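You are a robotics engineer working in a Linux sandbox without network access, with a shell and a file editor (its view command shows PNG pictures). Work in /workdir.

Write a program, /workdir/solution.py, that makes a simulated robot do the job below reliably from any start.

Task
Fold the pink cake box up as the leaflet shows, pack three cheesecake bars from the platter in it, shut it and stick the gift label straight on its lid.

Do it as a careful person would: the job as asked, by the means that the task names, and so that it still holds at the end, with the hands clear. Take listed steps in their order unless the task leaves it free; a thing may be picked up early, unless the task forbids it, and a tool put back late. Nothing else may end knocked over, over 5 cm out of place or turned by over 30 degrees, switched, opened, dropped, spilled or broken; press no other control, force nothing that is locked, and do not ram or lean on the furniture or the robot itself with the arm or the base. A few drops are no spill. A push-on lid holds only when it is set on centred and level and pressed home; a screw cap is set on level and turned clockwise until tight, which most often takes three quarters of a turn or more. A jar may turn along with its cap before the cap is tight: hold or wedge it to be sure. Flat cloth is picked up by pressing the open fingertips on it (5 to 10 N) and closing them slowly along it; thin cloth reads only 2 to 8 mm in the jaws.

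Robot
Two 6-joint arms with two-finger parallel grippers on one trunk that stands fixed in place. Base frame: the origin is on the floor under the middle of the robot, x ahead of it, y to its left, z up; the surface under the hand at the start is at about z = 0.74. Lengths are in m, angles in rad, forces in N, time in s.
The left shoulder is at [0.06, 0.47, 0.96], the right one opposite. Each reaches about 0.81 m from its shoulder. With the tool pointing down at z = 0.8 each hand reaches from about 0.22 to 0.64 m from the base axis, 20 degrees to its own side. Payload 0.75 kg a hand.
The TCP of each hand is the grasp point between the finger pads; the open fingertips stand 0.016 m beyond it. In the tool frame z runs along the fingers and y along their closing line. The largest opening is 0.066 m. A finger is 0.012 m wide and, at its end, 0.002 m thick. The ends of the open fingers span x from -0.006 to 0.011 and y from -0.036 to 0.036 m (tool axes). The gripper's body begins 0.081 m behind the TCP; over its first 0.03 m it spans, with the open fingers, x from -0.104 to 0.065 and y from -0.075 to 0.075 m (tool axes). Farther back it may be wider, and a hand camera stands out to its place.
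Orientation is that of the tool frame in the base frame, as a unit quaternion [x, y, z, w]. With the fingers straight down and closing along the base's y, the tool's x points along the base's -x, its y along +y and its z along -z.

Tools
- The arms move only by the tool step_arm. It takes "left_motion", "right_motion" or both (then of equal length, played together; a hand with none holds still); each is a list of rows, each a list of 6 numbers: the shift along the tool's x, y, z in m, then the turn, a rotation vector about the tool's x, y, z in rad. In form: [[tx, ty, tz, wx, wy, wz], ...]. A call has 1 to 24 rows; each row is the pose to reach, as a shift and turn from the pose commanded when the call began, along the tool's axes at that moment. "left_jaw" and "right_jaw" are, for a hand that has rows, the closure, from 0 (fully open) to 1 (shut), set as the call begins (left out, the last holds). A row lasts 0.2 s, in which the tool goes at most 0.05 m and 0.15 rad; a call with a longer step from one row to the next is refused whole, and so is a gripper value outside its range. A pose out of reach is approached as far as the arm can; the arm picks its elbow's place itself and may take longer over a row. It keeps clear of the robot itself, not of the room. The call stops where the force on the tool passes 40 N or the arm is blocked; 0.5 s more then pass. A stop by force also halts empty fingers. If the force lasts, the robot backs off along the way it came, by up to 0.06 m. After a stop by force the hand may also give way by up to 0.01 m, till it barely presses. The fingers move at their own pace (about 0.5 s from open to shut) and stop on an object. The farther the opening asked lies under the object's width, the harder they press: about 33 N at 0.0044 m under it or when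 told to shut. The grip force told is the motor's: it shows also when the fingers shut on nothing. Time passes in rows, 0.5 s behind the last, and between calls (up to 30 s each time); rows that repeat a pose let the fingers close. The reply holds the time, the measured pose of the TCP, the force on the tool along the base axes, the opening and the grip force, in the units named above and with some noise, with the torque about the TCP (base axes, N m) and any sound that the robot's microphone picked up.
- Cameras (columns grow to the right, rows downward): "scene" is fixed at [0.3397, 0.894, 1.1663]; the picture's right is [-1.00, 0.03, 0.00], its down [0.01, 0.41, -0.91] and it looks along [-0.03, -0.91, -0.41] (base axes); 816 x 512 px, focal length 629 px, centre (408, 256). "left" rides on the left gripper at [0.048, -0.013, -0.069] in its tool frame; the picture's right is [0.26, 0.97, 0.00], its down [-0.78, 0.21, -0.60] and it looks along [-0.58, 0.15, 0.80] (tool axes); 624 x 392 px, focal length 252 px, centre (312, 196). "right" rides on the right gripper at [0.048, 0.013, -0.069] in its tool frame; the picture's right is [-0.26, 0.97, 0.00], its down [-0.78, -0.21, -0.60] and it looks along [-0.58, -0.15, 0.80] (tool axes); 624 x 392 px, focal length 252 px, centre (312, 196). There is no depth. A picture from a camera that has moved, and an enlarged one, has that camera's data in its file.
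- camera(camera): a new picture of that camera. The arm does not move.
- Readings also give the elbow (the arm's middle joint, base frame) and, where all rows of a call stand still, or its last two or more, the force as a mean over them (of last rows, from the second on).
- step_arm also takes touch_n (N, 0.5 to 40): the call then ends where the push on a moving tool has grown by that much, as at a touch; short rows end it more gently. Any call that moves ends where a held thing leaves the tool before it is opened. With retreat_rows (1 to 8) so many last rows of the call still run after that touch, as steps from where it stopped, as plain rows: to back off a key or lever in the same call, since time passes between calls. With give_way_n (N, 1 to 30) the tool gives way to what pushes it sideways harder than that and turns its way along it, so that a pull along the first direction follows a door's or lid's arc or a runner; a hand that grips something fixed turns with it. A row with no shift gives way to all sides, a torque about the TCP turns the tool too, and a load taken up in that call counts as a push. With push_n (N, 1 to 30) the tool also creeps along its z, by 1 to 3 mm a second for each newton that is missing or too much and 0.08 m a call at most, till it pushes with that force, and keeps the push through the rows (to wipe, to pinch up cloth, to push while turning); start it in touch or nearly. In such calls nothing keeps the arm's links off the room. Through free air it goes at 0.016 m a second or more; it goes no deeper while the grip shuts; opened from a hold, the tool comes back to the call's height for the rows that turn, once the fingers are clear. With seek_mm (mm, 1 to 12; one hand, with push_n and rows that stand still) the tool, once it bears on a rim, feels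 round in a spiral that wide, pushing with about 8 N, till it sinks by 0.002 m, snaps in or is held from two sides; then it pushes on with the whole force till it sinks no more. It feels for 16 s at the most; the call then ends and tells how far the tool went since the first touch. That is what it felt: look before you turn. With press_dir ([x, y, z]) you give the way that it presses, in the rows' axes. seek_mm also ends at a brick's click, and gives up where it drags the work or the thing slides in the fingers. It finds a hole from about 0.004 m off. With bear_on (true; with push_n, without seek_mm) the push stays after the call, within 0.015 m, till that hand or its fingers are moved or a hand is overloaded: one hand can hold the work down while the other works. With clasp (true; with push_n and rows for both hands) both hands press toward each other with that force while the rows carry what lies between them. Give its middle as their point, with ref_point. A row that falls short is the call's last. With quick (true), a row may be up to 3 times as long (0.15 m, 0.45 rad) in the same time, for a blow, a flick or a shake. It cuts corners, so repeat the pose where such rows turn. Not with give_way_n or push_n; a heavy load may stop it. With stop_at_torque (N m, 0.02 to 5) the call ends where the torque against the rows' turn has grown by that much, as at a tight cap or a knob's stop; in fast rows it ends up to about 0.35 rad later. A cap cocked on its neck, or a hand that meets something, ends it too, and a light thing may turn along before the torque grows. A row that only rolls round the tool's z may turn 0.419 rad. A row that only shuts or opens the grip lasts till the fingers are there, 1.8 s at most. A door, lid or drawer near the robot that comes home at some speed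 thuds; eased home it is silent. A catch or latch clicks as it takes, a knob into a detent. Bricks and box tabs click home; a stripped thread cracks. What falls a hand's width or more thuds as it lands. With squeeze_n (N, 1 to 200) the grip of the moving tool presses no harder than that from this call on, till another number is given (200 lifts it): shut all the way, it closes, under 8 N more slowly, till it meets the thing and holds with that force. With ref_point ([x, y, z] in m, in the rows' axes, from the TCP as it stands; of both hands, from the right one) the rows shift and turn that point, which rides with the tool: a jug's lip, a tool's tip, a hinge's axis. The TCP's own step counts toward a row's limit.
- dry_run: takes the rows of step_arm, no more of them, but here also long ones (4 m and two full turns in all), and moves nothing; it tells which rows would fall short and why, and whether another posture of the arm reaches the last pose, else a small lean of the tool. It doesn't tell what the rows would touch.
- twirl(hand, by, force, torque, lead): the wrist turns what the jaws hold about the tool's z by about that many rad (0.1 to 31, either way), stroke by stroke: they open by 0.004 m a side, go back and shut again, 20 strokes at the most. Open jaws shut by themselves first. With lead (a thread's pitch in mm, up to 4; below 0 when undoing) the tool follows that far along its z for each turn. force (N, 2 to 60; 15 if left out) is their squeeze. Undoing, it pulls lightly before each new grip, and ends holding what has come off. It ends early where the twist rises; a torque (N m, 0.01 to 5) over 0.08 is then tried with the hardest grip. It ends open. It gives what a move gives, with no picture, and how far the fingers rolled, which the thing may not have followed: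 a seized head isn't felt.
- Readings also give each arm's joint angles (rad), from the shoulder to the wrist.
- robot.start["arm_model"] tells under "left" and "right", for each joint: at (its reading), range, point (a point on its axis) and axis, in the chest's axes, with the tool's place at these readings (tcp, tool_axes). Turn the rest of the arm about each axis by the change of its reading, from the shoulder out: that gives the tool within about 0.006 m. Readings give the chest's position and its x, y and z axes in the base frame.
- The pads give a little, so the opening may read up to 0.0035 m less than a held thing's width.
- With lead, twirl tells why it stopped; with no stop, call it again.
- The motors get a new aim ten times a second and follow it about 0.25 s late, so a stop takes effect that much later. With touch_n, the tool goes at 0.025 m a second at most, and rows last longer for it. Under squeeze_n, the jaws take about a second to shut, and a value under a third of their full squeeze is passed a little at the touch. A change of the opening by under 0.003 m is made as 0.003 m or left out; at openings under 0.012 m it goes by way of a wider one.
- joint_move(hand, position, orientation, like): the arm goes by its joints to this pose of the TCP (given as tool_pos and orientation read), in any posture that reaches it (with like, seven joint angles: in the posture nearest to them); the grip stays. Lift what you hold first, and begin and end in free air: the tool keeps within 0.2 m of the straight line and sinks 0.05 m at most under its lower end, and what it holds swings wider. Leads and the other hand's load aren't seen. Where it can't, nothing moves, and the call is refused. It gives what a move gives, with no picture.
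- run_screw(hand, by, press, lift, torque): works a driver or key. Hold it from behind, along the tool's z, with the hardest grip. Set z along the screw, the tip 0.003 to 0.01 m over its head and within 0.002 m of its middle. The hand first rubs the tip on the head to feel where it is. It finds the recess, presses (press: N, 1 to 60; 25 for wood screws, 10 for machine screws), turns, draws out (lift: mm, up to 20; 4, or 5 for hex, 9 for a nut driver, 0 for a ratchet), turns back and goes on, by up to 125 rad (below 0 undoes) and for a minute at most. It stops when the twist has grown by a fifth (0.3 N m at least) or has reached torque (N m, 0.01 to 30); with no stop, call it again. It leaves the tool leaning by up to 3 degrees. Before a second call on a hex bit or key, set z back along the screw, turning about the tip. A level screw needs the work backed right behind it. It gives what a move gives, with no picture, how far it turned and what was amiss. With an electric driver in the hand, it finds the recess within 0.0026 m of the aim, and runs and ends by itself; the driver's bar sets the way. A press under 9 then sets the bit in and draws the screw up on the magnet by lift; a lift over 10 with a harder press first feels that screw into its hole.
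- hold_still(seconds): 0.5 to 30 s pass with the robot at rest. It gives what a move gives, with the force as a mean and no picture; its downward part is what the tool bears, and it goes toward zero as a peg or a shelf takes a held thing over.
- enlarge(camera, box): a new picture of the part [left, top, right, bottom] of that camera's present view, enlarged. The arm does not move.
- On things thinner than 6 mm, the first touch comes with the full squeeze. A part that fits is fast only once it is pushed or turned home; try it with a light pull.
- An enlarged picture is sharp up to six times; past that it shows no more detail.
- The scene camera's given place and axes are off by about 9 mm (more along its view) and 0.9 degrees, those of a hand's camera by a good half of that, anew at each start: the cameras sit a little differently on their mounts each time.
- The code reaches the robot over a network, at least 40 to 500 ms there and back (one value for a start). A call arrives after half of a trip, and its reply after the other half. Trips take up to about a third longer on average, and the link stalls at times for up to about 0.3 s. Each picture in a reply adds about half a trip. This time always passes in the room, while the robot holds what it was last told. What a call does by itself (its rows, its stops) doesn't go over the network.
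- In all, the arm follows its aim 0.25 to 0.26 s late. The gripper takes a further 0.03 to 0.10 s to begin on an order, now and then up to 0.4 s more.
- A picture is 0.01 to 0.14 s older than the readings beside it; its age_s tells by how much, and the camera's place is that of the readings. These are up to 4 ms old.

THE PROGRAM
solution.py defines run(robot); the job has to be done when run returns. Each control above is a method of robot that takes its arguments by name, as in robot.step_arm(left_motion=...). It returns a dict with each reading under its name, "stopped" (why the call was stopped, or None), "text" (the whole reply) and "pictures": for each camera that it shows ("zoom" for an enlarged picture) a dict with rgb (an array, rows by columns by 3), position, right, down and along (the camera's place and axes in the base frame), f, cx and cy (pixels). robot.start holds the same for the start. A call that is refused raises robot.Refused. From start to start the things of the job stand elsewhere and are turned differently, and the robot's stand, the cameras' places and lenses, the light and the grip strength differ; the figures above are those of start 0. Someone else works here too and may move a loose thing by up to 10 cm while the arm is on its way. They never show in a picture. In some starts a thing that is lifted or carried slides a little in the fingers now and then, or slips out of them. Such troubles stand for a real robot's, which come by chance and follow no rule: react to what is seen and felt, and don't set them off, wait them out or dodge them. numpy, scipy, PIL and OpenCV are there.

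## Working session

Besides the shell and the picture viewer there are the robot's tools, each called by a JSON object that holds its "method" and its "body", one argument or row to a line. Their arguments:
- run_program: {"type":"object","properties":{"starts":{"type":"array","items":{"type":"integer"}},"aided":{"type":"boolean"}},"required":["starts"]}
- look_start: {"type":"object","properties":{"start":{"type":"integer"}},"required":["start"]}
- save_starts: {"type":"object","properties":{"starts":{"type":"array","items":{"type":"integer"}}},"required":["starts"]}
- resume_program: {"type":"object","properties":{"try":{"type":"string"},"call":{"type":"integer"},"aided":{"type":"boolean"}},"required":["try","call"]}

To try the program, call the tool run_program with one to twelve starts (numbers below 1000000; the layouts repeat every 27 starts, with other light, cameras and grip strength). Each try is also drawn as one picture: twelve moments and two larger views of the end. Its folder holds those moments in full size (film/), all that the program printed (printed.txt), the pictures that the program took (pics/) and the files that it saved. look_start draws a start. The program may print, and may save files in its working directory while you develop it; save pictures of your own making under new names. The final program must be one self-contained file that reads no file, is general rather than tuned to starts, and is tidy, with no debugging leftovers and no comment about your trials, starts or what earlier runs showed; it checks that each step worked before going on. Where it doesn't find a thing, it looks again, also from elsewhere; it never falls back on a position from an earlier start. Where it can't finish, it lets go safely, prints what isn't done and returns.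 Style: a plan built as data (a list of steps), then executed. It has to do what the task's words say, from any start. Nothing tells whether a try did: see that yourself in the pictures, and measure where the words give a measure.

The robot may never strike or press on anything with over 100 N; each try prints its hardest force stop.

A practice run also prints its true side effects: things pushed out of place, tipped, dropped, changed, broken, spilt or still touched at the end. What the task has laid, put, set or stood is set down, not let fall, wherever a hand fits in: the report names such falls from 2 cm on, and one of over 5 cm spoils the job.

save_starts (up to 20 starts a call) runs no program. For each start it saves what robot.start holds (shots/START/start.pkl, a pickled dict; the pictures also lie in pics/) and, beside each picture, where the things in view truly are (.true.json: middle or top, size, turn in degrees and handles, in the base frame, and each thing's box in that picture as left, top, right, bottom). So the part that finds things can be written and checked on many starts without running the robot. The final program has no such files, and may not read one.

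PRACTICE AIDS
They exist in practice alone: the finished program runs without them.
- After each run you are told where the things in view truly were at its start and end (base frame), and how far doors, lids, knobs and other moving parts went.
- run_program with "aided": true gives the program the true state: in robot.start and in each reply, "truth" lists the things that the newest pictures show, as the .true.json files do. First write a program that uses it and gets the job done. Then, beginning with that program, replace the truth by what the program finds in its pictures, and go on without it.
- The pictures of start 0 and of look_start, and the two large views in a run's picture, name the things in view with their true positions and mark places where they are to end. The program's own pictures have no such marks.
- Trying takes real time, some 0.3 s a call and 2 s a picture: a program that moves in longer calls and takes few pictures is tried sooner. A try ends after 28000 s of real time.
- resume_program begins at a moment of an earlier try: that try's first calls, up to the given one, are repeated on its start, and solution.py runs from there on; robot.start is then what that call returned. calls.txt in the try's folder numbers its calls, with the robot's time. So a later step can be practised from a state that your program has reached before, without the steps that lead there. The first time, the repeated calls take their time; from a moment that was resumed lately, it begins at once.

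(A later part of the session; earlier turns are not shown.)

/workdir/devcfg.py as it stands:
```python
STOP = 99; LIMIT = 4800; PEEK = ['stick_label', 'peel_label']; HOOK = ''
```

```bash
cd /workdir; cat src/b_arm.py src/g_bench.py src/i_plan.py
```

```text
TIP = np.array([0.004, 0.0, 0.016])                  # middle of the fingertips, tool frame
STIFFNESS = np.array([80, 250, 220, 70, 103, 12.0])  # of the joints, N m / rad
DEAD_BAND = np.radians([0.3, 0.62, 0.4, 0.12, 0.1, 0.3])
SAG = np.radians([0, 1.8, 1.5, 0, 0, 0])             # per metre of lever


class Trouble(Exception):
    """A step did not go as it should."""


class Arm:
    """One arm. `offset` corrects its joint readings and `lift` its height; `push` is a force that it is to exert."""

    def __init__(self, name, start):
        self.name = name
        chest = pose(start['chest position'], np.array(start['chest axes']).T)
        self.chain = Chain(start['arm_model'][name], chest)
        self.offset, self.bias, self.heading = np.zeros(6), np.zeros(6), np.zeros(6)
        self.read(start)
        self.lift, self.command, self.anchored = 0, self.raw, False
        self.rest()

    def read(self, reply):
        get = lambda key: np.array(reply[f'{self.name}_{key}'])
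        self.raw = pose(get('tool_pos'), Rotation.from_quat(get('orientation')).as_matrix())
        self.q = get('joint angles')[JOINTS]
        J, lever = self.levers(self.q)
        torques = J.T @ np.r_[get('ft_force'), get('ft_torque')]
        trust = 1 / (STIFFNESS * DEAD_BAND + 0.1)
        self.force = np.linalg.lstsq(lever.T * trust[:, None], torques * trust, rcond=None)[0]
        self.width = float(get('gripper_width'))

    def levers(self, q):
        """Jacobians of the tool and of the fingertips."""
        T, J = self.chain.forward(q)
        return J, J[:3] + np.cross(J[3:].T, T[:3, :3] @ TIP).T

    def rest(self):
        """Take the place where the arm stands as its goal."""
        self.goal, self.q_goal = self.pose, self.q
        self.push = self.pushed = np.zeros(3)

    @property
    def pose(self):
        return pose(UP * self.lift) @ self.chain.fk(self.q + self.offset) @ inv(self.chain.fk(self.q)) @ self.raw

    @property
    def tip(self):
        return apply(self.pose, TIP)

    def within_reach(self, path):
        """As much of a path as the joints allow with some play left."""
        q = self.q_goal + self.offset
        for count, T in enumerate(path):
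            q, miss = self.chain.ik(T, q)
            if count and (miss > MM or np.abs(self.chain.range.T - q + self.offset).min() < 0.04):
                return path[:count]
        return path

    def lead(self, path):
        """Commands that lead the soft joints along a path of true poses."""
        q, heading, commands = self.q_goal, self.heading, []
        for T, push in zip(path, np.linspace(self.pushed, self.push, len(path) + 1)[1:]):
            true, miss = self.chain.ik(pose(-UP * self.lift) @ T, q + self.offset)
            if miss > 0.004:
                raise Trouble(f'the {self.name} arm cannot reach {T[:3, 3].round(3)}')
            heading = np.clip(heading + (true - self.offset - q) / np.radians(0.15), -1, 1)
            q = true - self.offset
            J, lever = self.levers(q)
            ahead = heading * DEAD_BAND + SAG * J[2] + lever.T @ push / STIFFNESS
            commands.append(self.chain.fk(q + ahead + self.bias))
        return commands, q, heading


def subdivide(paths, step, angle):
    """Cut paths of equal length into common short rows; their first poses are left out."""
    rows = {arm: [] for arm in paths}
    for legs in zip(*(zip(path, path[1:]) for path in paths.values())):
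        size = max(max(norm(B[:3, 3] - A[:3, 3]) / step, norm(turn_of(A[:3, :3].T @ B[:3, :3])) / angle)
                   for A, B in legs)
        count = max(1, int(np.ceil(size - 1e-6)))
        for arm, (A, B) in zip(paths, legs):
            rows[arm] += [blend(A, B, (i + 1) / count) for i in range(count)]
    return rows


class Robot:
    """Both arms, moved in true poses."""

    def __init__(self, api):
        self.api = api
        self.left, self.right = Arm('left', api.start), Arm('right', api.start)
        self.arms = (self.left, self.right)
        self.heard = ''

    def note(self, reply):
        for arm in self.arms:
            arm.read(reply)
        self.heard += ' '.join(line for line in reply['text'].split('\n') if line.startswith('heard'))
        return reply

    def aim(self, arm, T, q):
        """Go to a pose by the joints, which also makes it the robot's commanded pose."""
        self.note(self.api.joint_move(hand=arm.name, position=T[:3, 3].tolist(), like=np.insert(q, 2, 0).tolist(),
                                      orientation=Rotation.from_matrix(T[:3, :3]).as_quat().tolist()))
        arm.command, arm.anchored = T, True

    def anchor(self, arm):
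        """Make the commanded pose known, by one that leaves the arm where it stands."""
        try:
            self.aim(arm, pose(UP * 5 * MM) @ arm.raw, arm.q)
        except self.api.Refused:
            arm.command, arm.anchored = arm.raw, False

    def wait(self, seconds):
        self.note(self.api.hold_still(seconds=seconds))

    def play(self, rows, jaws, options):
        """Send one call of rows; tell how many of them were played and what stopped them."""
        call = dict(options)
        for arm in rows:
            steps = [inv(arm.command) @ T for T in rows[arm]]
            call[arm.name + '_motion'] = [np.r_[T[:3, 3], turn_of(T[:3, :3])].tolist() for T in steps]
            if arm in jaws:
                call[arm.name + '_jaw'] = float(np.clip(1 - jaws[arm] / 66, 0, 1))
        reply = self.note(self.api.step_arm(**call))
        stop = reply['stopped'] or ('out of reach' if 'out of reach' in reply['text'] else None)
        for arm in rows:
            arm.command = rows[arm][-1]
            if stop:
                self.anchor(arm)
        for arm in self.arms:
            if reply['stopped'] and arm not in rows:  # a stop also takes back the command of the idle arm
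                former = arm.command
                self.anchor(arm)
                self.play(subdivide({arm: [arm.command, former]}, 0.048, 0.145), {}, {})
        return stop

    def move(self, paths, jaws={}, step=0.03, learn=False, **options):
        """Play paths of equal length together, in rows of at most `step` metres."""
        paths = subdivide({arm: [arm.goal, *path] for arm, path in paths.items()}, step, 0.13)
        plans = {arm: arm.lead(path) for arm, path in paths.items()}
        rest, slips = {arm: plans[arm][0] for arm in paths}, 0
        while any(rest.values()):
            rows = subdivide({arm: [arm.command, *rest[arm]] for arm in paths}, 0.048, 0.145)
            stop = self.play({arm: rows[arm][:24] for arm in rows}, jaws, options)
            done = 24
            if stop and 'left the tool' in stop and slips < 4:
                done, slips = int(re.search(r'row (\d+)', stop).group(1)) - 1, slips + 1
            elif stop:
                for arm in rows:
                    arm.rest()
                raise Trouble(f'a move fell short: {stop}')
            rest = {arm: rows[arm][done:] for arm in rows}
        for arm, (_, q, heading) in plans.items():
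            arm.goal, arm.q_goal, arm.heading, arm.pushed = paths[arm][-1], q, heading, arm.push
            if learn:
                arm.bias += 0.7 * np.clip(q - arm.q, -0.02, 0.02)

    def go(self, arm, *path, jaw=None, push=None, **options):
        """Move one arm; `jaw` is the opening in mm, `push` the force to build up on the way."""
        if push is not None:
            arm.push = push * np.ones(3)
        self.move({arm: list(path)}, {} if jaw is None else {arm: jaw}, **options)

    def settle(self, arm, *path, **options):
        """Move through free air and take up what the arm falls short by."""
        self.go(arm, *path, learn=True, **options)
        for _ in range(2):
            if norm(arm.tip - apply(arm.goal, TIP)) > 1.5 * MM:
                self.go(arm, arm.goal, learn=True)

    def insist(self, arm, *path, along, most=8, within=1.0, **options):
        """Move against a spring, and push as hard as it takes to get there in one direction."""
        self.go(arm, *path, **options)
        for _ in range(3):
            short = (apply(arm.goal, TIP) - arm.tip) @ along
            if abs(short) < within * MM:
                break
            give = ((along @ arm.levers(arm.q)[1]) ** 2 / STIFFNESS).sum()
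            force = arm.push @ along
            self.go(arm, arm.goal, push=arm.push + along * (np.clip(force + 0.8 * short / give, -most, most) - force))

    def swing(self, arm, goal, flipped=False, jaw=None):
        """Go straight to a pose, with any large turn of the wrist made at the higher end, as its ranges allow."""
        q, miss = arm.chain.posture(goal, flipped)
        if miss > 0.004:
            raise Trouble(f'the {arm.name} arm cannot reach {goal[:3, 3].round(3)}')
        if not arm.anchored:
            self.anchor(arm)
        here, start, end = arm.q_goal + arm.offset, arm.goal[:3, 3], goal[:3, 3]
        high = start if start[2] > end[2] else end
        if here[4] * q[4] < 0:
            self.go(arm, arm.goal, *map(arm.chain.fk, arm.chain.stages(start, here, high, here)), step=0.04)
            for stage in arm.chain.stages(high, here, high, q):
                self.aim(arm, arm.chain.fk(stage - arm.offset), stage - arm.offset)
                arm.rest()
            legs = [(high, q, end, q)]
        elif np.abs(q - here)[3:].max() > 0.9:
            legs = [(start, here, high, here), (high, here, high, q), (high, q, end, q)]
        else:
            legs = [(start, here, end, q)]
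        path = [arm.chain.fk(stage) for leg in legs for stage in arm.chain.stages(*leg)]
        self.go(arm, *path[:-1], goal, jaw=jaw, step=0.04)


AHEAD = flat(0, 0, TABLE, -90)  # a frame like the box's, with x to the robot's right and y ahead of it
PARK = (250, 295, 230), (27, -2), (-1, 0)
VIEWPOINTS = [PARK, ((330, 380, 330), (25, 0), (-1, 0)), ((230, 260, 340), (10, -10), (-1, 1))]
LOOKOUTS = [((y, 430, 360), (0, 0), (-1, 0)) for y in (450, 540, 630, 360)] + [((450, x, 360), (0, -10), (-0.5, 1)) for x in (260, 400)]
SURVEY = [((300, 290, 260), (0, -12), (0, 1)), ((160, 360, 280), (6, -38), (-0.3, 1)), ((160, 290, 150), (10, -25), (-0.8, 1)),
          ((240, 330, 160), (40, 0), (-1, 0)), ((220, 460, 180), (12, 10), (-1, -0.7)), ((140, 500, 190), (8, 12), (-0.2, -1)), PARK]
SIDE = {-1: 'left', 1: 'right'}


def hand_pose(frame, s, tip, lean=(0, 0), mount=(0, -1)):
    """A hand with its fingertips at a point (mm), its back leaning toward x and y (degrees) and the mount of its
    camera pointing a way. With s = -1 all is mirrored to the left."""
    mirror = np.array([s, 1, 1])
    R = axes(-mirror * (*np.tan(np.radians(lean)), 1), -mirror * (*mount, 0))
    return frame @ pose(mirror * tip * MM - R @ TIP, R)


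def straddle(T, way, width):
    """An open hand with one fingertip where the shut hand has both, and the other one toward a side."""
    return pose(T[:3, 1] * np.sign(T[:3, 1] @ way) * width / 2 * MM) @ T


def on_label(label, y, z, down):
    """A hand that reaches along a label to a point (mm) on or over its middle line, pointing down by an angle."""
    return label @ pose(np.array([0, y, z]) * MM, axes((0, cosd(down), -sind(down)), (1, 0, 0))) @ pose(-TIP)


def raised(T, height):
    return pose(UP * height * MM) @ T


def drawn_back(T, distance):
    return T @ pose([0, 0, -distance * MM])


class Bench:
    """The robot with what it has seen of the box and the room: looking, holding and dragging."""

    def __init__(self, api):
        self.bot = Robot(api)
        self.cameras = {'scene': Camera('scene'), **{arm.name: Camera(arm.name, arm) for arm in self.bot.arms}}
        self.room = Room()
        self.box, self.views, self.checked = None, [], False
        self.folds = {}  # the angle at which each crease was left

    def hands(self, s):
        """The arm on one side, and the other one."""
        return self.bot.arms[::-s]

    def way(self, x, y):
        return self.box.frame[:3, :3] @ (x, y, 0)

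    def on(self, s, *place):
        return hand_pose(self.box.frame, s, *place)

    def where(self, arm, local=TIP):
        """A point of the hand in the box's frame, in mm."""
        return apply(inv(self.box.frame) @ arm.pose, local) / MM

    def view(self, name):
        camera = self.cameras[name]
        return View(camera, self.bot.api.camera(camera=name)['pictures'][name], camera.arm and camera.arm.q)

    def park(self, *sides, place=PARK):
        for s in sides or (1, -1):
            arm, goal = self.hands(s)[0], hand_pose(AHEAD, s, *place)
            if np.abs(arm.goal - goal).max() > 0.01 or arm.width < 0.06:
                self.bot.swing(arm, goal, jaw=66)

    def withdraw(self):
        """Let go of the card and draw back whichever hand is near it, one that holds it down last."""
        for arm in sorted(self.bot.arms, key=lambda arm: -arm.push[2]):
            self.bot.anchor(arm)
            arm.rest()
            try:
                if arm.tip[2] < TABLE + 0.215:
                    self.bot.go(arm, *[arm.goal] * 3, jaw=66 * (arm.width > MM), squeeze_n=200)
                    self.bot.go(arm, raised(drawn_back(arm.goal, 55), 15), step=0.015)
                    self.bot.go(arm, raised(arm.goal, max(0, 130 - (arm.tip[2] - TABLE) / MM)))
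            except (Trouble, self.bot.api.Refused) as trouble:
                print(f'drawing back: {trouble}')

    def survey(self):
        """Look at the blank from all round, to learn the errors of arms and cameras, and at what stands near it."""
        for arm in self.bot.arms:
            self.bot.anchor(arm)
        views = []
        for place in SURVEY:
            self.bot.move({self.hands(s)[0]: [hand_pose(AHEAD, s, *place)] for s in SIDE}, dict.fromkeys(self.bot.arms, 0), 0.04)
            views += [self.view(name) for name in SIDE.values()]
        views.append(self.view('scene'))
        box, _, share = calibrate(views[::-1])
        for arm in self.bot.arms:
            arm.goal = arm.chain.fk(arm.q_goal + arm.offset)
        if share < 0.85:
            raise Trouble('the pictures do not agree on the blank')
        foot = find_leaflet(views)
        if foot is None:
            raise Trouble('the leaflet is not in sight')
        self.room.note_leaflet(foot)
        self.seek_bars(box, 3)
        self.seek_label()
        self.box = box

    def seek_bars(self, box, count):
        """The bars outside the box, seen from as many lookouts as it takes."""
        bars = []
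        for place in LOOKOUTS:
            self.bot.swing(self.bot.left, hand_pose(AHEAD, -1, *place), jaw=0)
            bars += [bar for bar in find_bars(self.view('left')) if not near(bar, bars) and not near(bar, [box.frame], 0.09)]
            if len(bars) >= count:
                break
        if not bars:
            raise Trouble('no bar is in sight')
        self.room.note_bars(bars)
        return bars

    def seek_label(self):
        for place in LOOKOUTS:
            self.bot.swing(self.bot.right, hand_pose(AHEAD, 1, *place), jaw=66)
            for label in find_label(self.view('right')):
                self.room.note_label(label)
                return label
        raise Trouble('the label is not in sight')

    def look(self, expected={}, watched=(), likely=True, sides=()):
        """Park the hands and fit the box to all three pictures, with the expected folds or the former ones.
        Where the pictures can hardly tell those apart, it counts whether the expected ones are likely."""
        guesses = [Box(*self.box.place, {**self.folds, **folds}) for folds in [expected, {}][:1 + bool(expected)]]
        far = [(x, y, yaw) for x in (-0.07, 0, 0.07) for y in (-0.07, 0, 0.07) for yaw in (-25, 0, 25)]
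        for place in VIEWPOINTS:
            self.park(*sides, place=place)
            self.views = [self.view(name) for name in self.cameras]
            for shifts, enough in (([(0, 0, 0)], 0.7), (far, 0.55)):
                results = [measure(guess, self.views, watched, shifts) for guess in guesses]
                best = np.argmax([result[0] for result in results] + np.array([12 if likely else -12, 0])[:len(results)])
                _, box, share = results[best]
                if share > enough:
                    self.box, self.checked = box, False
                    self.folds = {**guesses[best].angles, **{name: box.angles[name] for name in watched}}
                    return
        raise Trouble('the box does not look as it should')

    def has_moved(self, arm):
        """Whether the box has left its place, as a hand and the scene camera see it."""
        box = climb(self.box, [self.view(arm.name), self.view('scene')], (20, 8))[1]
        return norm((box.place - self.box.place) * LEVER) > 0.018

    def glance(self, arm):
        """Make sure, just before it is first touched, that the box is where it was."""
        if not self.checked:
            self.checked = True
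            if self.has_moved(arm):
                raise Trouble('the box has been moved')

    def hover(self, arm, spot, high=90):
        """Bring the shut fingertips from above to just over a spot."""
        height = (apply(spot, TIP)[2] - TABLE) / MM
        self.bot.swing(arm, raised(spot, max(high - height, 45)), jaw=0)
        self.glance(arm)
        self.bot.settle(arm, raised(spot, 12))

    def hold(self, arm, spot, force, high=90):
        """Press the shut fingertips on a spot, and keep them there."""
        bot = self.bot
        self.hover(arm, spot, high)
        bot.go(arm, raised(spot, 2))
        bot.go(arm, arm.goal, arm.goal, push=-force * UP)
        if abs(arm.force[2] - force) > 3:
            bot.go(arm, arm.goal, push=arm.push + np.clip(arm.force[2] - force, -8, 8) * UP)
        if apply(spot, TIP)[2] < TABLE + 0.005:
            self.note_height(arm, CARD)

    def note_height(self, arm, height):
        """Correct an arm's reading of its height while its fingertips press on a surface at a known one (mm)."""
        error = TABLE + height * MM - arm.tip[2]
        if abs(error) < 0.005 and arm.force[2] > 5:
            arm.lift += error

    def let_go(self, arm, rise=80):
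        self.bot.go(arm, arm.goal, push=0)
        self.bot.go(arm, raised(arm.goal, rise))

    def handle(self, s):
        """Where a hand holds one side of the box down once the back wall is up."""
        if self.folds.get(f'{SIDE[s]} outer', 0) < 20:
            return self.on(s, (145, -25, 3), (0, -10), (1, 0))
        if self.folds.get('lid', 0) > 83:
            return self.on(s, (66, -15, 66), (20, 0), (1, 0))
        if self.folds.get(f'{SIDE[s]} outer', 0) > 78:
            return self.on(s, (87, -20, 68), (35, 0), (1, 0))
        return self.on(s, (50, -22, 3), (4, 0), (1, 0))

    def bring(self, need):
        """Drag the box with both hands till it stands as a step needs it."""
        for _ in range(8):
            goal = self.room.station(self.box, need)
            if goal is None:
                return
            route = self.room.route(self.box, goal)
            if self.box.angles['back'] < 30:
                spots, count = self.room.grips(self.box, route)
                if count < 2:
                    raise Trouble('the hands find no hold on the blank')
                tips = [apply(inv(AHEAD) @ self.box.frame, np.r_[spot[:2], 3] * MM) / MM for spot in spots]
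                self.drag([hand_pose(AHEAD, 1, tip, (0, 0), (0, 1)) for tip in tips], route[:count])
            else:
                self.drag([self.handle(s) for s in SIDE], route)
            self.look()
        raise Trouble('the box does not get to its place')

    def drag(self, spots, route, force=9):
        bot = self.bot
        for arm, spot in zip(bot.arms, spots):
            self.hold(arm, spot, force)
        grips = {arm: apply(inv(route[0]) @ arm.goal, TIP) for arm in bot.arms}
        for first in range(1, len(route), 2):
            paths = {}
            for arm, grip in grips.items():
                ways = [apply(frame, grip) - apply(arm.goal, TIP) for frame in route[first:first + 2]]
                paths[arm] = [pose(way) @ arm.goal for way in ways]
                arm.push = 0.5 * force * ways[-1] / max(norm(ways[-1]), 0.005) + UP * (arm.push[2] + 0.5 * (arm.force[2] - force))
            bot.move(paths, step=0.008)
        for arm in bot.arms:
            arm.push = np.zeros(3)
        for rise in (10, 70):
            bot.move({arm: [raised(arm.goal, rise)] for arm in bot.arms})
        self.box = Box(*route[-1][:2, 3], yaw_of(route[-1]), self.box.angles)

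    def pinch(self, arm):
        """Shut the jaws on the card."""
        self.bot.go(arm, *[arm.goal] * 5, jaw=0, squeeze_n=200)
        self.check_jaws(arm, 0.8, 5)

    def check_jaws(self, arm, least, most):
        """Make sure by the jaws' opening (mm) that they hold what they should."""
        if not least < arm.width / MM < most:
            raise Trouble(f'the {arm.name} hand has no proper hold: its jaws read {arm.width / MM:.1f} mm')


# Where a step wants the box: at best, and from and to (x, y, yaw); and points near it (mm) that the hands pass.
Need = namedtuple('Need', 'best low high hands')
FRONT_FREE = Need((0.365, 0.05, -95), (0.32, 0.035, -124), (0.372, 0.08, -88), [(-32, -188, 80), (-84, -188, 80), (141, -92, 40)])
SIDE_FREE = {s: Need((0.36, 0, -90), (0.315, -0.05, -96), (0.38, 0.04, -84), [(s * 262, -35, 40), (s * 262, 15, 40), (s * 275, -35, 80), (s * 275, 15, 80), (s * 215, 70, 80)]) for s in SIDE}
SEESAW = Need((0.35, 0.035, -90), (0.325, -0.04, -92), (0.365, 0.04, -80), [(-200, 100, 40), (-240, 60, 40), (-250, 150, 60)])
BESIDE = {s: [(s * 245, 8, 40), (s * 235, -55, 40), (s * 282, -25, 65), (s * 255, -75, 65), (s * 225, 75, 75)] for s in SIDE}
LEFT_EAR = Need((0.348, 0.035, -94), (0.341, 0.005, -97), (0.356, 0.06, -93), BESIDE[-1])
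RIGHT_EAR = Need((0.348, 0, -90), (0.34, -0.05, -90), (0.356, 0.02, -86), BESIDE[1])
UPRIGHT = Need((0.348, 0, -90), (0.336, -0.03, -92), (0.364, 0.03, -88), [(0, 0, 0)])
FRONT_EARS = {s: UPRIGHT._replace(low=(0.336, -0.03, -91 - s), high=(0.364, 0.03, -89 - s)) for s in SIDE}
SHUT = Need((0.41, 0.02, -90), (0.39, 0.012, -95), (0.42, 0.05, -85), [(0, 0, 0)])

# A step: its skill and where that wants the box, the angles that it should leave the creases at, the least angles
# that will do, and any other test of its result.
Step = namedtuple('Step', 'title skill args need folds least test', defaults=({}, {}, lambda job: True))


def side_steps(s, n):
    return [Step(f'crease the {n} wall', Job.crease_side, (s,), UPRIGHT._replace(hands=SIDE_FREE[s].hands),
                 {f'{n} outer': 43, f'{n} top': 42, f'{n} inner': 22}, {f'{n} outer': 30, f'{n} top': 30}),
            Step(f'latch the {n} wall', Job.latch_side, (s,), UPRIGHT,
                 {f'{n} {part}': 90 for part in ('outer', 'top', 'inner', 'front ear', 'back ear')}, {f'{n} outer': 80},
                 lambda job: job.latched[s] >= 2)]


PLAN = [
    Step('find the blank', Job.survey, (), None, test=lambda job: job.box is not None),
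    Step('raise the front wall', Job.rock_front, (), FRONT_FREE, {'front': 27}, {'front': 18}),
    Step('raise the front wall more', Job.rock_front, (), FRONT_FREE, {'front': 46}, {'front': 38}),
    *[Step(f'raise the {n} end', Job.rock_side, (s,), SIDE_FREE[s], {f'{n} inner': 22}, {f'{n} inner': 15}) for s, n in SIDE.items()],
    Step('fold the back wall', Job.fold_back_wall, (), SEESAW, {'back': 89, 'left back ear': -10, 'right back ear': -20}, {'back': 80}),
    Step('fold the left back ear', Job.fold_back_ear, (-1,), LEFT_EAR, {'left back ear': 85}, {'left back ear': 70, 'lid': -45}),
    Step('fold the right back ear', Job.fold_back_ear, (1,), RIGHT_EAR, {'right back ear': 83}, {'right back ear': 65, 'lid': -45}),
    Step('fold the front wall', Job.fold_front_wall, (), UPRIGHT, {'front': 89, 'left front ear': -16, 'right front ear': -16}, {'front': 78}),
    *[Step(f'fold the {n} front ear', Job.fold_front_ear, (s,), FRONT_EARS[s], {f'{n} front ear': 86}, {f'{n} front ear': 68})
      for s, n in SIDE.items()],
    *side_steps(-1, 'left'),
    *side_steps(1, 'right'),
    Step('pack the first bar', Job.pack, (-28,), UPRIGHT, test=lambda job: job.bars_packed() >= 1),
    Step('pack the second bar', Job.pack, (28,), UPRIGHT, test=lambda job: job.bars_packed() >= 2),
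    Step('pack the third bar', Job.pack, (0,), UPRIGHT, test=lambda job: job.bars_packed() >= 3),
    Step('fold the tuck', Job.fold_tuck, (), UPRIGHT, {'tuck': 59}, {'tuck': 45}),
    *[Step(f'turn the {n} wing', Job.fold_wing, (s,), UPRIGHT, {f'{n} wing': 54}, {f'{n} wing': 42}) for s, n in SIDE.items()],
    *[Step(f'fold the {n} wing', Job.fold_wing, (s,), UPRIGHT, {f'{n} wing': 83}, {f'{n} wing': 70}) for s, n in SIDE.items()],
    Step('shut the lid', Job.shut, (), UPRIGHT, {'lid': 90, 'tuck': 90, 'left wing': 90, 'right wing': 90}, {'lid': 84}),
    Step('stick the label on', Job.stick_label, (), SHUT, test=lambda job: job.labelled),
]
TRIES = 4


def is_done(job, step):
    return step.test(job) and all(job.box.angles[name] >= angle for name, angle in step.least.items())


def carry_out(job, step):
    """Try a step till its result is seen."""
    for _ in range(TRIES):
        if is_done(job, step):
            return
        try:
            if step.need:
                job.bring(step.need)
            step.skill(job, *step.args)
            smooth = True
        except (Trouble, job.bot.api.Refused) as trouble:
            print(f'{step.title}: {trouble}')
            job.withdraw()
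            smooth = False
        if job.box:
            job.look(step.folds, step.least, smooth)
    if not is_done(job, step):
        raise Trouble(f'it did not work in {TRIES} tries')


def run(robot):
    job = Job(robot)
    for number, step in enumerate(PLAN):
        try:
            carry_out(job, step)
        except (Trouble, robot.Refused) as trouble:
            job.withdraw()
            print(f'{step.title}: {trouble}\nNot done:', ', '.join(step.title for step in PLAN[number:]))
            return
    print('The box is folded, packed, shut and labelled.')
```

```bash
cd /workdir; cat src/c_model.py src/e_things.py src/f_room.py src/dev.py; cat tr.sh
```

```text
TABLE = 0.74  # height of the table top
CARD = 2.8    # thickness of the card; the box is measured in mm, x to its right and y toward its lid


def both_sides(points):
    return points + [(-x, y) for x, y in points[::-1]]


def blank():
    """Each panel's parent, a point on its crease, the way that it lies from there, and its outline."""
    panels = {
        'base': (None, (0, 0), (0, 1), both_sides([(93.2, -56.5), (93.2, 56.5)])),
        'front': ('base', (0, -56.5), (0, -1), both_sides([(4, -109), (9, -113), (11, -119.5), (90, -119.5), (90, -56.5)])),
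        'back': ('base', (0, 56.5), (0, 1), both_sides([(90, 56.5), (90, 119.5)])),
        'lid': ('back', (0, 119.5), (0, 1), both_sides([(81.8, 119.5), (81.8, 229.1)])),
        'tuck': ('lid', (0, 229.1), (0, 1), both_sides([(77.5, 229.1), (77.5, 266), (75.5, 275), (69, 283), (59, 285.5)])),
    }
    ear = [(90, 59.5), (138, 59.5), (141.5, 63), (141.5, 103), (116, 116), (90, 118)]
    wing = [(81.8, 123), (92, 124), (104, 130.5), (113, 138), (121, 147), (135.5, 169), (135.5, 204), (81.8, 223.5)]
    for side, s in (('left', -1), ('right', 1)):
        for name, parent, crease, outline in (
                ('front ear', 'front', 90, [(x, -y) for x, y in ear]),
                ('back ear', 'back', 90, ear),
                ('wing', 'lid', 81.8, wing),
                ('outer', 'base', 93.2, [(93.2, -57.5), (156.3, -57.5), (156.3, 57.5), (93.2, 57.5)]),
                ('top', f'{side} outer', 156.3, [(156.3, -54), (163.2, -54), (163.2, 54), (156.3, 54)]),
                ('inner', f'{side} top', 163.2, [(163.2, -54), (224, -51), (224, 51), (163.2, 54)])):
            panels[f'{side} {name}'] = (parent, (s * crease, 0), (s, 0), [(s * x, y) for x, y in outline])
    return panels


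def outline_points(outline, spacing):
    """Points round an outline with their directions; the corners get none."""
    points, ways = [], []
    for a, b in zip(np.array(outline, float), np.roll(outline, -1, axis=0)):
        count = max(1, round(norm(b - a) / spacing))
        points += [a + (b - a) * i / count for i in range(count)]
        ways += [(b - a) / max(norm(b - a), 1e-9) * (i > 0) for i in range(count)]
    return np.c_[points, np.full(len(points), CARD / 2)] * MM, np.c_[ways, np.zeros(len(ways))]


PANELS = blank()
CREASES = list(PANELS)[1:]
OUTLINES = {name: outline_points(panel[3], 6) for name, panel in PANELS.items()}
OWNER = np.repeat(np.arange(len(PANELS)), [len(points) for points, _ in OUTLINES.values()])


def carries(crease, name):
    return name is not None and (name == crease or carries(crease, PANELS[name][0]))


def chart():
    """The number of the panel at each millimetre of the blank, or -1; the middle of the base is at (300, 300)."""
    numbers = np.full((600, 600), -1, np.int32)
    for number, panel in enumerate(PANELS.values()):
        cv2.fillPoly(numbers, [np.round(panel[3]).astype(np.int32) + 300], number)
    return numbers


def cut_edges():
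    """Which of the outlines' points lie on a cut edge and not on a crease."""
    points, ways = (np.vstack(part) for part in zip(*OUTLINES.values()))
    x, y, _ = np.round([points / MM + 300 + s * np.cross(ways, UP) for s in (-2, 2)]).astype(int).T
    parents = np.array([-1] + [list(PANELS).index(PANELS[name][0]) for name in CREASES] + [-2])
    a, b = np.sort(CHART[y, x]).T
    return (a < 0) | (a != b) & (parents[b] != a)


CHART = chart()
CUT = cut_edges()
CARRIES = np.array([[carries(crease, name) for crease in CREASES] for name in PANELS])


class Box:
    """Where the box stands and how far each crease is folded, in degrees."""

    def __init__(self, x, y, yaw, angles={}):
        self.place = np.array([x, y, yaw], float)
        self.angles = {name: angles.get(name, 0.0) for name in CREASES}
        self.frame = pose([x, y, TABLE], turn(UP * np.radians(yaw)))

    def changed(self, step):
        """The box with a step added to its place and angles."""
        turns = np.r_[step[3:], np.zeros(len(CREASES))]
        return Box(*self.place + step[:3], {name: self.angles[name] + t for name, t in zip(CREASES, turns)})

    def folded(self, angles):
        return Box(*self.place, {**self.angles, **angles})

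    def frames(self):
        """What takes each panel from the flat blank to its place."""
        frames = {None: self.frame}
        for name, (parent, point, way, _) in PANELS.items():
            frames[name] = frames[parent] @ about(np.array([*point, CARD / 2]) * MM, (way[1], -way[0], 0),
                                                  self.angles.get(name, 0))
        return frames

    def edges(self):
        """Points on the edges of all panels, with the directions of the edges and the panels' normals."""
        frames = self.frames()
        parts = [(apply(frames[name], points), ways @ frames[name][:3, :3].T, np.tile(frames[name][:3, 2], (len(ways), 1)))
                 for name, (points, ways) in OUTLINES.items()]
        return [np.vstack(part) for part in zip(*parts)]

    def hidden(self, points, eye):
        """Which of the points lie behind a panel, as seen from an eye."""
        frames, behind = self.frames(), np.zeros(len(points), bool)
        for number, name in enumerate(PANELS):
            a, b = (apply(inv(frames[name]), p) / MM - (0, 0, CARD / 2) for p in (eye, points))
            through = (a[2] * b[:, 2] < 0) & (np.abs(b[:, 2]) > CARD)
            x, y, _ = np.clip(a + (b[through] - a) * a[2] / (a[2] - b[through, 2:]) + 300, 0, 599).astype(int).T
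            behind[through] |= CHART[y, x] == number
        return behind

    def twists(self):
        """How the box moves with a metre in x and y, a degree of yaw and a degree of each crease."""
        frames = self.frames()
        lines = [twist(self.frame[:3, 3], UP)]
        for name in CREASES:
            _, point, way, _ = PANELS[name]
            T = frames[name]
            lines.append(twist(apply(T, np.array([*point, CARD / 2]) * MM), T[:3, :3] @ (way[1], -way[0], 0)))
        return np.vstack([np.eye(6)[3:5], lines])


def twist(point, axis):
    """A turn of one degree about a line, as rotation vector and velocity at the origin."""
    return np.radians(np.r_[axis, np.cross(point, axis)])


BAR = np.array([86, 40, 25])  # mm
LABEL = np.array([70, 90])
BAR_TOP, FEEDER_TOP = 0.771, 0.815


def flat(x, y, z, yaw):
    return pose([x, y, z], turn(UP * np.radians(yaw)))


def yaw_of(T):
    return np.degrees(np.arctan2(T[1, 0], T[0, 0]))


def plane(x, y, z):
    """A grid of level points, from two slices."""
    x, y = np.mgrid[x, y]
    return np.dstack([x, y, np.full(x.shape, z)])


def bar_print(x, y):
    """A red top with three dots of cream."""
    return (np.abs(x) < BAR[0] / 2) & (np.abs(y) < BAR[1] / 2) & (np.hypot(np.abs(np.abs(x) - 13.5) - 13.5, y) > 7.5)


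def label_print(x, y):
    """A red border, and a red headline toward y."""
    border = np.abs(np.maximum(np.abs(x) - 31, np.abs(y) - 41)) < 1.5
    return 0.6 * border + ((np.abs(x) < 25) & (np.abs(y - 25) < 3.5))


# How red a thing is from point to point, half its size (mm), the blush that counts as red, the match that will do.
Pattern = namedtuple('Pattern', 'red half full least')
BAR_PATTERN = Pattern(bar_print, (48, 24), 0.25, 0.75)
LABEL_PATTERN = Pattern(label_print, (34, 44), 0.1, 0.72)


def square(half, step):
    return plane(*[slice(-step * round(h / step), step * (round(h / step) + 0.5), step) for h in half], 0)


def peaks(view, pattern, centre, reach, yaws, step):
    """The best matches of a pattern, with their frames, in the plane of a frame and within a reach (mm) of it."""
    x, y, _ = square(pattern.half, step).transpose(2, 0, 1)
    template = cv2.GaussianBlur(pattern.red(x, y).astype(np.float32), (0, 0), 1.5 / step)
    template = unit(template - template.mean())
    spots, image, found = square(np.add(pattern.half, reach), step), np.clip(view.blush / pattern.full, -0.2, 1), []
    mean = lambda values: cv2.blur(values, template.shape[::-1])
    for yaw in yaws:
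        frame = centre @ flat(0, 0, 0, yaw)
        seen = sample(image, view.project(apply(frame, spots * MM)))
        score = cv2.filter2D(seen, -1, template) / np.sqrt((mean(seen ** 2) - mean(seen) ** 2 + 0.005) * template.size)
        score *= np.abs(spots).max(2) <= reach
        best = (score == maximum_filter(score, round(30 / step))) & (score > 0.8 * pattern.least)
        found += [(value, frame @ pose(spot * MM)) for value, spot in zip(score[best], spots[best])]
    return sorted(found, key=lambda peak: -peak[0])


def find(view, pattern, centre, reach, yaws):
    """The frames of the things with this pattern, the best match first."""
    things, tried = [], []
    for _, guess in peaks(view, pattern, centre, reach, yaws, 2.5):
        if not near(guess, tried) and len(tried) < 6:
            tried.append(guess)
            things += [frame for score, frame in peaks(view, pattern, guess, 4, np.arange(-4, 4.1, 0.5), 0.5)[:1]
                       if score > pattern.least]
    return things


def near(frame, others, distance=0.03):
    return any(norm(frame[:2, 3] - other[:2, 3]) < distance for other in others)


def find_bars(view):
    return find(view, BAR_PATTERN, flat(0.45, 0.35, BAR_TOP, 0), 380, range(0, 180, 6))


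def find_label(view):
    return find(view, LABEL_PATTERN, flat(0.45, -0.35, FEEDER_TOP, -90), 300, range(-70, 71, 5))


def find_leaflet(views):
    """A frame on the shadow where the leaflet's stand meets the table, with x pointing away, or None."""
    spots = plane(slice(0.5, 0.86, 0.002), slice(-0.3, 0.3, 0.004), TABLE)
    shade = count = 0
    for view in views:
        pixels = view.project(spots)
        light = cv2.blur(sample(view.light, pixels), (3, 2))
        clear = cv2.erode((sample(view.clear, pixels) > 0.9).astype(np.uint8), np.ones((15, 3)))
        dip = np.minimum(np.roll(light, 6, 0), np.roll(light, -5, 0)) - light
        shade, count = shade + clear * np.clip(dip, -0.05, 0.1), count + clear
    shade = shade / (count + 0.5)
    rows, columns = np.indices(shade.shape)
    lines = [(sample(shade, np.dstack([columns, rows + slope * spots[..., 1] / 0.002])).mean(1), slope)
             for slope in np.arange(-0.25, 0.25, 0.01)]
    depth, slope = max(lines, key=lambda line: line[0].max())
    return flat(spots[depth.argmax(), 0, 0] - 0.003, 0, TABLE, -np.degrees(np.arctan(slope))) if depth.max() > 0.01 else None


class Room:
    """What stands round the box, as upright blocks: a frame, half the length and width, and two heights."""

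    def __init__(self):
        self.blocks = {'robot': [(np.eye(4), (0.165, 1), 0.02, 0.125), (np.eye(4), (0.085, 1), -1, 1)]}

    def note_leaflet(self, foot):
        self.blocks['leaflet'] = [(foot @ pose([0.2, 0, 0]), (0.2, 0.3), -1, 0.1)]

    def note_label(self, label):
        self.blocks['feeder'] = [(label @ pose([0, 0.038, 0]), (0.06, 0.06), -1, 0.085), (label, LABEL / 2 * MM, 0.06, 0.085)]

    def note_bars(self, bars):
        self.blocks['platter'] = [(bar, (0.058, 0.045), -1, 0.045) for bar in bars]

    def clearance(self, points):
        """The least level distance from the blocks of each set of points."""
        gaps, height = [], points[..., 2] - TABLE
        for frame, half, low, high in sum(self.blocks.values(), []):
            x, y = np.moveaxis(np.abs((points[..., :2] - frame[:2, 3]) @ frame[:2, :2]) - half, -1, 0)
            gap = np.hypot(np.maximum(x, 0), np.maximum(y, 0)) + np.minimum(np.maximum(x, y), 0)
            gaps.append(np.where((height > low) & (height < high), gap, 1).min(-1))
        return np.min(gaps, axis=0)

    def station(self, box, need):
        """Where the box is best put for a step, or None if it stands well enough."""
        places = np.stack(np.meshgrid(*map(np.linspace, need.low, need.high, (13, 15, 9))), -1).reshape(-1, 3)
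        places = np.vstack([places, [*box.place[:2], -90 + wrap(box.place[2] + 90)]])
        gaps = np.minimum(self.clearance(placed(np.vstack([bulk(box), np.array(need.hands) * MM]), places)), 0.02)
        best = (gaps + 3 * np.minimum(gaps - 0.005, 0) - 0.12 * norm((places - need.best) * LEVER, axis=1))[:-1].argmax()
        within = (np.abs(places[-1] - np.clip(places[-1], need.low, need.high)) < (0.007, 0.007, 2)).all()
        return None if within and gaps[-1] > min(gaps[best] - 0.006, 0.008) else places[best]

    def route(self, box, goal):
        """Frames that lead the box to a place, turning it the way round that keeps it the clearest."""
        side = np.arange(-12, 13) * 0.01
        offsets = np.stack(np.meshgrid(side, side, [0], indexing='ij'), -1)[:, :, 0]
        gaps = self.clearance(plane(slice(-0.2, 1, 0.005), slice(-0.8, 0.8, 0.005), TABLE)[:, :, None])
        points, sweep, routes = bulk(box), wrap(goal[2] - box.place[2]), []
        for sweep in [sweep] + [sweep - 360 * np.sign(sweep)] * int(abs(sweep) > 100):
            end = np.r_[goal[:2], box.place[2] + sweep]
            line = np.linspace(box.place, end, 3 + int(norm((end - box.place) * LEVER) / 0.012))
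            totals = [1e9 * norm(offsets, axis=2)]
            for place in line[1:]:
                cells = (placed(points, place + offsets.reshape(-1, 3))[..., 1::-1] + (0.8, 0.2)) / 0.005
                crowding = np.maximum(0.02 - sample(gaps, cells).min(1), 0).reshape(totals[0].shape)
                totals.append(minimum_filter(totals[-1], 3) + 1 + (crowding / 0.003) ** 2 + (norm(offsets, axis=2) / 0.05) ** 2)
            way = [offsets[12, 12]]
            for total in totals[-2::-1]:
                near = np.abs(offsets - way[0]).max(2) < 0.015
                way.insert(0, offsets[near][total[near].argmin()])
            way[1:-1] = gaussian_filter1d(np.array(way), 1, axis=0)[1:-1]
            routes.append((totals[-1][12, 12], line + way))
        return [Box(*place).frame for place in min(routes, key=lambda route: route[0])[1]]

    def grips(self, box, route):
        """Two spots on the flat card by which the left and the right hand can drag it farthest along a route,
        and the number of the route's frames that they are good for."""
        spots = flat_spots(box)
        tips = np.array([apply(frame, spots) for frame in route])
        x, y = tips[..., 0], tips[..., 1]
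        free = (self.clearance(tips[:, :, None] + UPRIGHT_HAND) > 0.012) & (x > 0.27)
        left, right = (free & (np.hypot(x - 0.06, y + s * 0.47) < 0.58) for s in (-1, 1))
        apart = y[:, :, None] - y[:, None]
        count = np.logical_and.accumulate(left[:, :, None] & right[:, None] & (apart > 0.18)).sum(0)
        worth = count + np.minimum(apart[0], 0.3) - 0.5 * norm(spots[:, None] + spots[None], axis=2)
        pair = np.unravel_index(worth.argmax(), worth.shape)
        return spots[list(pair)] / MM, count[pair]


LEVER = np.array([1, 1, 0.003])  # metres that the box's rim goes with each of x, y and yaw
UPRIGHT_HAND = np.array([(x, y * s, z) for x, y, z in ((-25, 30, 40), (25, 30, 40), (-26, 75, 78), (22, 75, 78), (-77, 25, 78),
                                                       (104, 21, 101)) for s in (-1, 1)]) * MM


def placed(points, places):
    """Points of the box, for the box at each of these places."""
    x, y, yaw = np.moveaxis(places, -1, 0)[..., None]
    u, v, w = points.T
    return np.stack(np.broadcast_arrays(x + u * cosd(yaw) - v * sind(yaw), y + u * sind(yaw) + v * cosd(yaw), TABLE + w), -1)


def bulk(box):
    """Points on the edges of the box as it is folded, in its own frame."""
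    return apply(inv(box.frame), box.edges()[0][::4])


def flat_spots(box):
    """Spots well within the panels that lie on the table, and away from those that are raised."""
    frames, edges = box.frames(), apply(inv(box.frame), box.edges()[0])
    mask = np.zeros((600, 600), np.uint8)
    for name, panel in PANELS.items():
        if frames[name][2, 2] > cosd(10):
            cv2.fillPoly(mask, [np.round(panel[3]).astype(np.int32) + 300], 1)
    inner = cv2.erode(cv2.dilate(mask, disc(5)), disc(45))
    spots = np.array([(x, y, 0) for x in range(-195, 196, 15) for y in range(-90, 271, 15) if inner[y + 300, x + 300]]) * MM
    raised = edges[edges[:, 2] > 0.012]
    return spots[(norm(spots[:, None, :2] - raised[:, :2], axis=2) > 0.025 + 0.8 * raised[:, 2]).all(1)]

# ---------------- dev harness
import pickle, os, glob, sys, time, traceback
np.set_printoptions(suppress=True, legacy='1.25', linewidth=200)
exec(open('/workdir/devcfg.py').read())
TR = {}; THINGS = {}; N = [0]; LOG = open('log.txt', 'w', buffering=1)
def log(*a): print(*a, file=LOG)
def both(*a): print(*a)
def tname(n): return n[14:].replace(' wall top', ' top').replace(' wall', '').replace(' lid wing', ' wing').replace(' flap', '')
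def soak(r):
    t = r.get('truth')
    if t is None: return
    t = t['things'] if isinstance(t, dict) else t
    THINGS['bars'] = [x for x in t if x['name'] == 'cheesecake bar'] or THINGS.get('bars')
    for x in t:
        THINGS[x['name']] = x
        if 'now' in x and x['name'].startswith('pink'): TR[tname(x['name'])] = x['now']
def where():
    f = sys._getframe(2); names = []
    while f and len(names) < 2:
        if f.f_code.co_name not in ('go', 'swing', 'settle', 'move', 'insist', 'aim', 'anchor', 'play', 'wait', '<lambda>', '<listcomp>', 'view', 'g'): names.append(f'{f.f_code.co_name}:{f.f_lineno}')
        f = f.f_back
    return '<'.join(names)
class Proxy:
    def __init__(s, r): s._r = r; s.start = r.start; s.Refused = r.Refused; soak(r.start); s.job = None; s.time = 0; s.pending = None
    def __getattr__(s, k):
        f = getattr(s._r, k)
        def g(**kw):
            N[0] += 1; r = f(**kw); soak(r); s.__dict__['last'] = r
            if 'time_s' in r: s.__dict__['time'] = r['time_s']
            m = [l[:200] for l in r.get('text', '').split('\n') if l.strip() and not re.match('(left_|right_|chest |time_s|truth|picture|Picture|scene|left:|right:|left joints allow|right joints allow)', l)]
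            j = s.job; o = ''
            if j and j.box and k in ('step_arm', 'hold_still'):
                for a in j.bot.arms:
                    if a.name + '_motion' in kw or k == 'hold_still' and a.push.any():
                        a.read(r); o += f' {a.name[0].upper()}{j.where(a).round(1)} F{(a.force @ j.box.frame[:3, :3]).round().astype(int)} w{a.width / MM:.1f}'
            log(f'  {N[0]} {k[:4]} {where()}{o}', *(m[:3] if k != 'camera' else [kw['camera']]))
            if PEEK and k in ('step_arm', 'hold_still') and any(p in where() for p in PEEK):
                N[0] += 1; soak(s._r.camera(camera='scene')); log('      ', state(1))
            return r
        return g
SHORT = lambda k: ''.join(w[0] for w in k.split()).upper() if k != 'lid' else 'lid'
def state(d=0):
    b = THINGS.get('pink cake box')
    return ' '.join(f'{SHORT(k)}={TR[k]:.{d}f}' for k in CREASES if abs(TR.get(k, 0)) > 1.5) + (f" | {b['centre'][0]:.3f} {b['centre'][1]:.3f} {b['yaw']:.0f} tilt {b['tilt']}" if b else '')
def versus(box):
    b = THINGS.get('pink cake box')
    if not b: return ' '.join(f'{SHORT(k)}={v:.0f}' for k, v in box.angles.items() if abs(v) > 4) + f' | {box.place.round(3)}'
    d = (box.place - [*b['centre'][:2], b['yaw']]) * [1000, 1000, 1]; d[2] = wrap(d[2])
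    return f'err {d.round(1)} ' + ' '.join(f'{SHORT(k)}{box.angles[k] - TR[k]:+.0f}' for k in CREASES if k in TR and abs(box.angles[k] - TR[k]) > 4)
LAST = {}
_measure = measure
def measure(*a, **k):
    r = _measure(*a, **k); LAST.setdefault('m', []).append('%.0f/%.2f' % (r[0], r[2])); return r
def spy(cls, name, after):
    f = getattr(cls, name)
    def g(self, *a, **k):
        t = time.process_time()
        try: r = None; r = f(self, *a, **k); return r
        finally: after(self, r, time.process_time() - t, *a)
    setattr(cls, name, g)
def saw(job, r, t, *a):
    log(f'LOOK {N[0]} {" ".join(LAST.pop("m", []))} cpu {t:.1f}', versus(job.box), '||', state())
    pickle.dump((job.box.place, job.box.angles, job.folds, a, dict(TR), THINGS.get('pink cake box'), {n: (c.errors(), c.white) for n, c in job.cameras.items()}, [a.q for a in job.bot.arms]), open(f'look{N[0]:04d}.pkl', 'wb'))
spy(Bench, 'look', saw)
spy(Bench, 'seek_label', lambda job, r, t: log('LABEL', r is not None and (r[:2, 3].round(3), round(yaw_of(r), 1)), [THINGS.get('gift label', {}).get(k) for k in ('centre', 'yaw')]))
spy(Bench, 'seek_bars', lambda job, r, t, *a: log('BARS', r and [(b[:2, 3].round(3), round(yaw_of(b))) for b in r], [(b['centre'], b['yaw']) for b in THINGS.get('bars') or []]))
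def overlid(job, r, t, *a):
    l = THINGS.get('gift label', {}); b = THINGS.get('pink cake box', {})
    if l: log('LABELBOX', (apply(inv(job.box.frame), l['centre']) / MM).round(1), round(l['yaw'] - job.box.place[2], 1))
    log('OVERLID', r is not None and (r[:3, 3].round(4), round(yaw_of(r), 1)), [l.get(k) for k in ('centre', 'yaw', 'tilt')], 'box', job.box.place.round(4), b.get('centre'), b.get('yaw'))
spy(Job, 'label_over_lid', overlid)
spy(Job, 'find_again', lambda job, r, t, *a: log('AGAIN', r is not None and (r[:3, 3].round(4), round(yaw_of(r), 1)), a[2][:3, 3].round(4), round(yaw_of(a[2]), 1)))
spy(Bench, 'note_height', lambda job, r, t, *a: log('LIFT', a[0].name, round(a[0].lift / MM, 1)))
spy(Room, 'note_leaflet', lambda room, r, t, f: log('LEAFLET', f[0, 3].round(3), round(yaw_of(f))))
spy(Room, 'station', lambda room, r, t, *a: r is not None and log('STATION', a[0].place.round(3), '->', r.round(3)))
spy(Room, 'grips', lambda room, r, t, *a: log('GRIPS', r[0][:, :2].round().tolist(), r[1], 'of', len(a[1])))
def key(r): return '/workdir/ck/%.2f_%.4f_%.4f.pkl' % (r['time_s'], r['left_tool_pos'][0], r['right_tool_pos'][0])
class Pick(pickle.Pickler):
    def persistent_id(s, o):
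        if isinstance(o, Proxy): return 'api'
        if isinstance(o, View): return 'view'
        if isinstance(o, type) and globals().get(o.__name__) is o and o.__module__ == Job.__module__: return 'class ' + o.__name__
def checkpoint(job, i):
    api = job.bot.api; job.bot.wait(0.5)
    Pick(open(key(api.last), 'wb')).dump((i, N[0], job, THINGS, TR))
    log(f'== call {N[0]} t={api.time:.0f} next {i}:{PLAN[i].title if i < len(PLAN) else "end"} | {state()}')
_print = print
def print(*a, **k):
    _print(*a, **k)
    if 'file' not in k: _print('PRINT', *a, file=LOG)
def run(robot):
    try: run_(robot)
    except Exception: log(traceback.format_exc()); print('CRASH', traceback.format_exc().strip().split(chr(10))[-1])
def run_(robot):
    api = Proxy(robot); first = 0; t0 = time.time()
    if robot.start['time_s'] > 0.2:
        num = lambda f: np.array(list(map(float, os.path.basename(f)[:-4].split('_'))))
        c = min(glob.glob('/workdir/ck/*.pkl'), key=lambda f: np.abs(num(f) - num(key(robot.start))) @ (1, 1000, 1000))
        class U(pickle.Unpickler):
            def persistent_load(s, k): return api if k == 'api' else None if k == 'view' else globals()[k[6:]]
        first, N[0], job, th, tr = U(open(c, 'rb')).load(); log('resume', c, key(robot.start))
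        THINGS.update(th); TR.update(tr); soak(robot.start); api.job = job
        for a in job.bot.arms: a.read(robot.start); a.__dict__.setdefault('anchored', True)
        job.look(); exec(HOOK, globals(), {'job': job})
    else:
        job = api.job = Job(api)
    for i, step in enumerate(PLAN):
        if i < first: continue
        if i > first: checkpoint(job, i)
        if i >= STOP or time.time() - t0 > LIMIT:
            exec(globals().get('AFTER', ''), globals(), {'job': job}); break
        try: carry_out(job, step)
        except (Trouble, robot.Refused) as e: both('FAILED', i, step.title, e); job.withdraw(); break
    else: i = len(PLAN); checkpoint(job, i)
    both(f'END step {i} t={api.time:.0f} real {time.time() - t0:.0f} |', state())
_state = state
def state(d=0):
    l = THINGS.get('gift label')
    return _state(d) + (f" || label {l['centre']} {l['yaw']} {l['tilt']}" if d and l else '')
# usage: tr.sh RUN pattern keys   (trace with peeks)
awk -v pat="$2" '/^  [0-9]+ /{ if (keep) print line; keep = ($0 ~ pat); line = $0; next } /^       /{ if (keep) line = line " ||" $0; next } { if (keep) print line; keep = 0; print }' runs/$1/log.txt | sed 's/<carry_out:[0-9]*//; s/ step / /' | python3 -c "
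import sys,re
keys='$3'.split()
for l in sys.stdin:
    l=l.rstrip()
    if '||' in l:
        a,b=l.split('||',1); l=a+'|| '+' '.join(w for w in b.split() if w.split('=')[0] in keys)
    print(re.sub(r' +',' ',l)[:210])"
```

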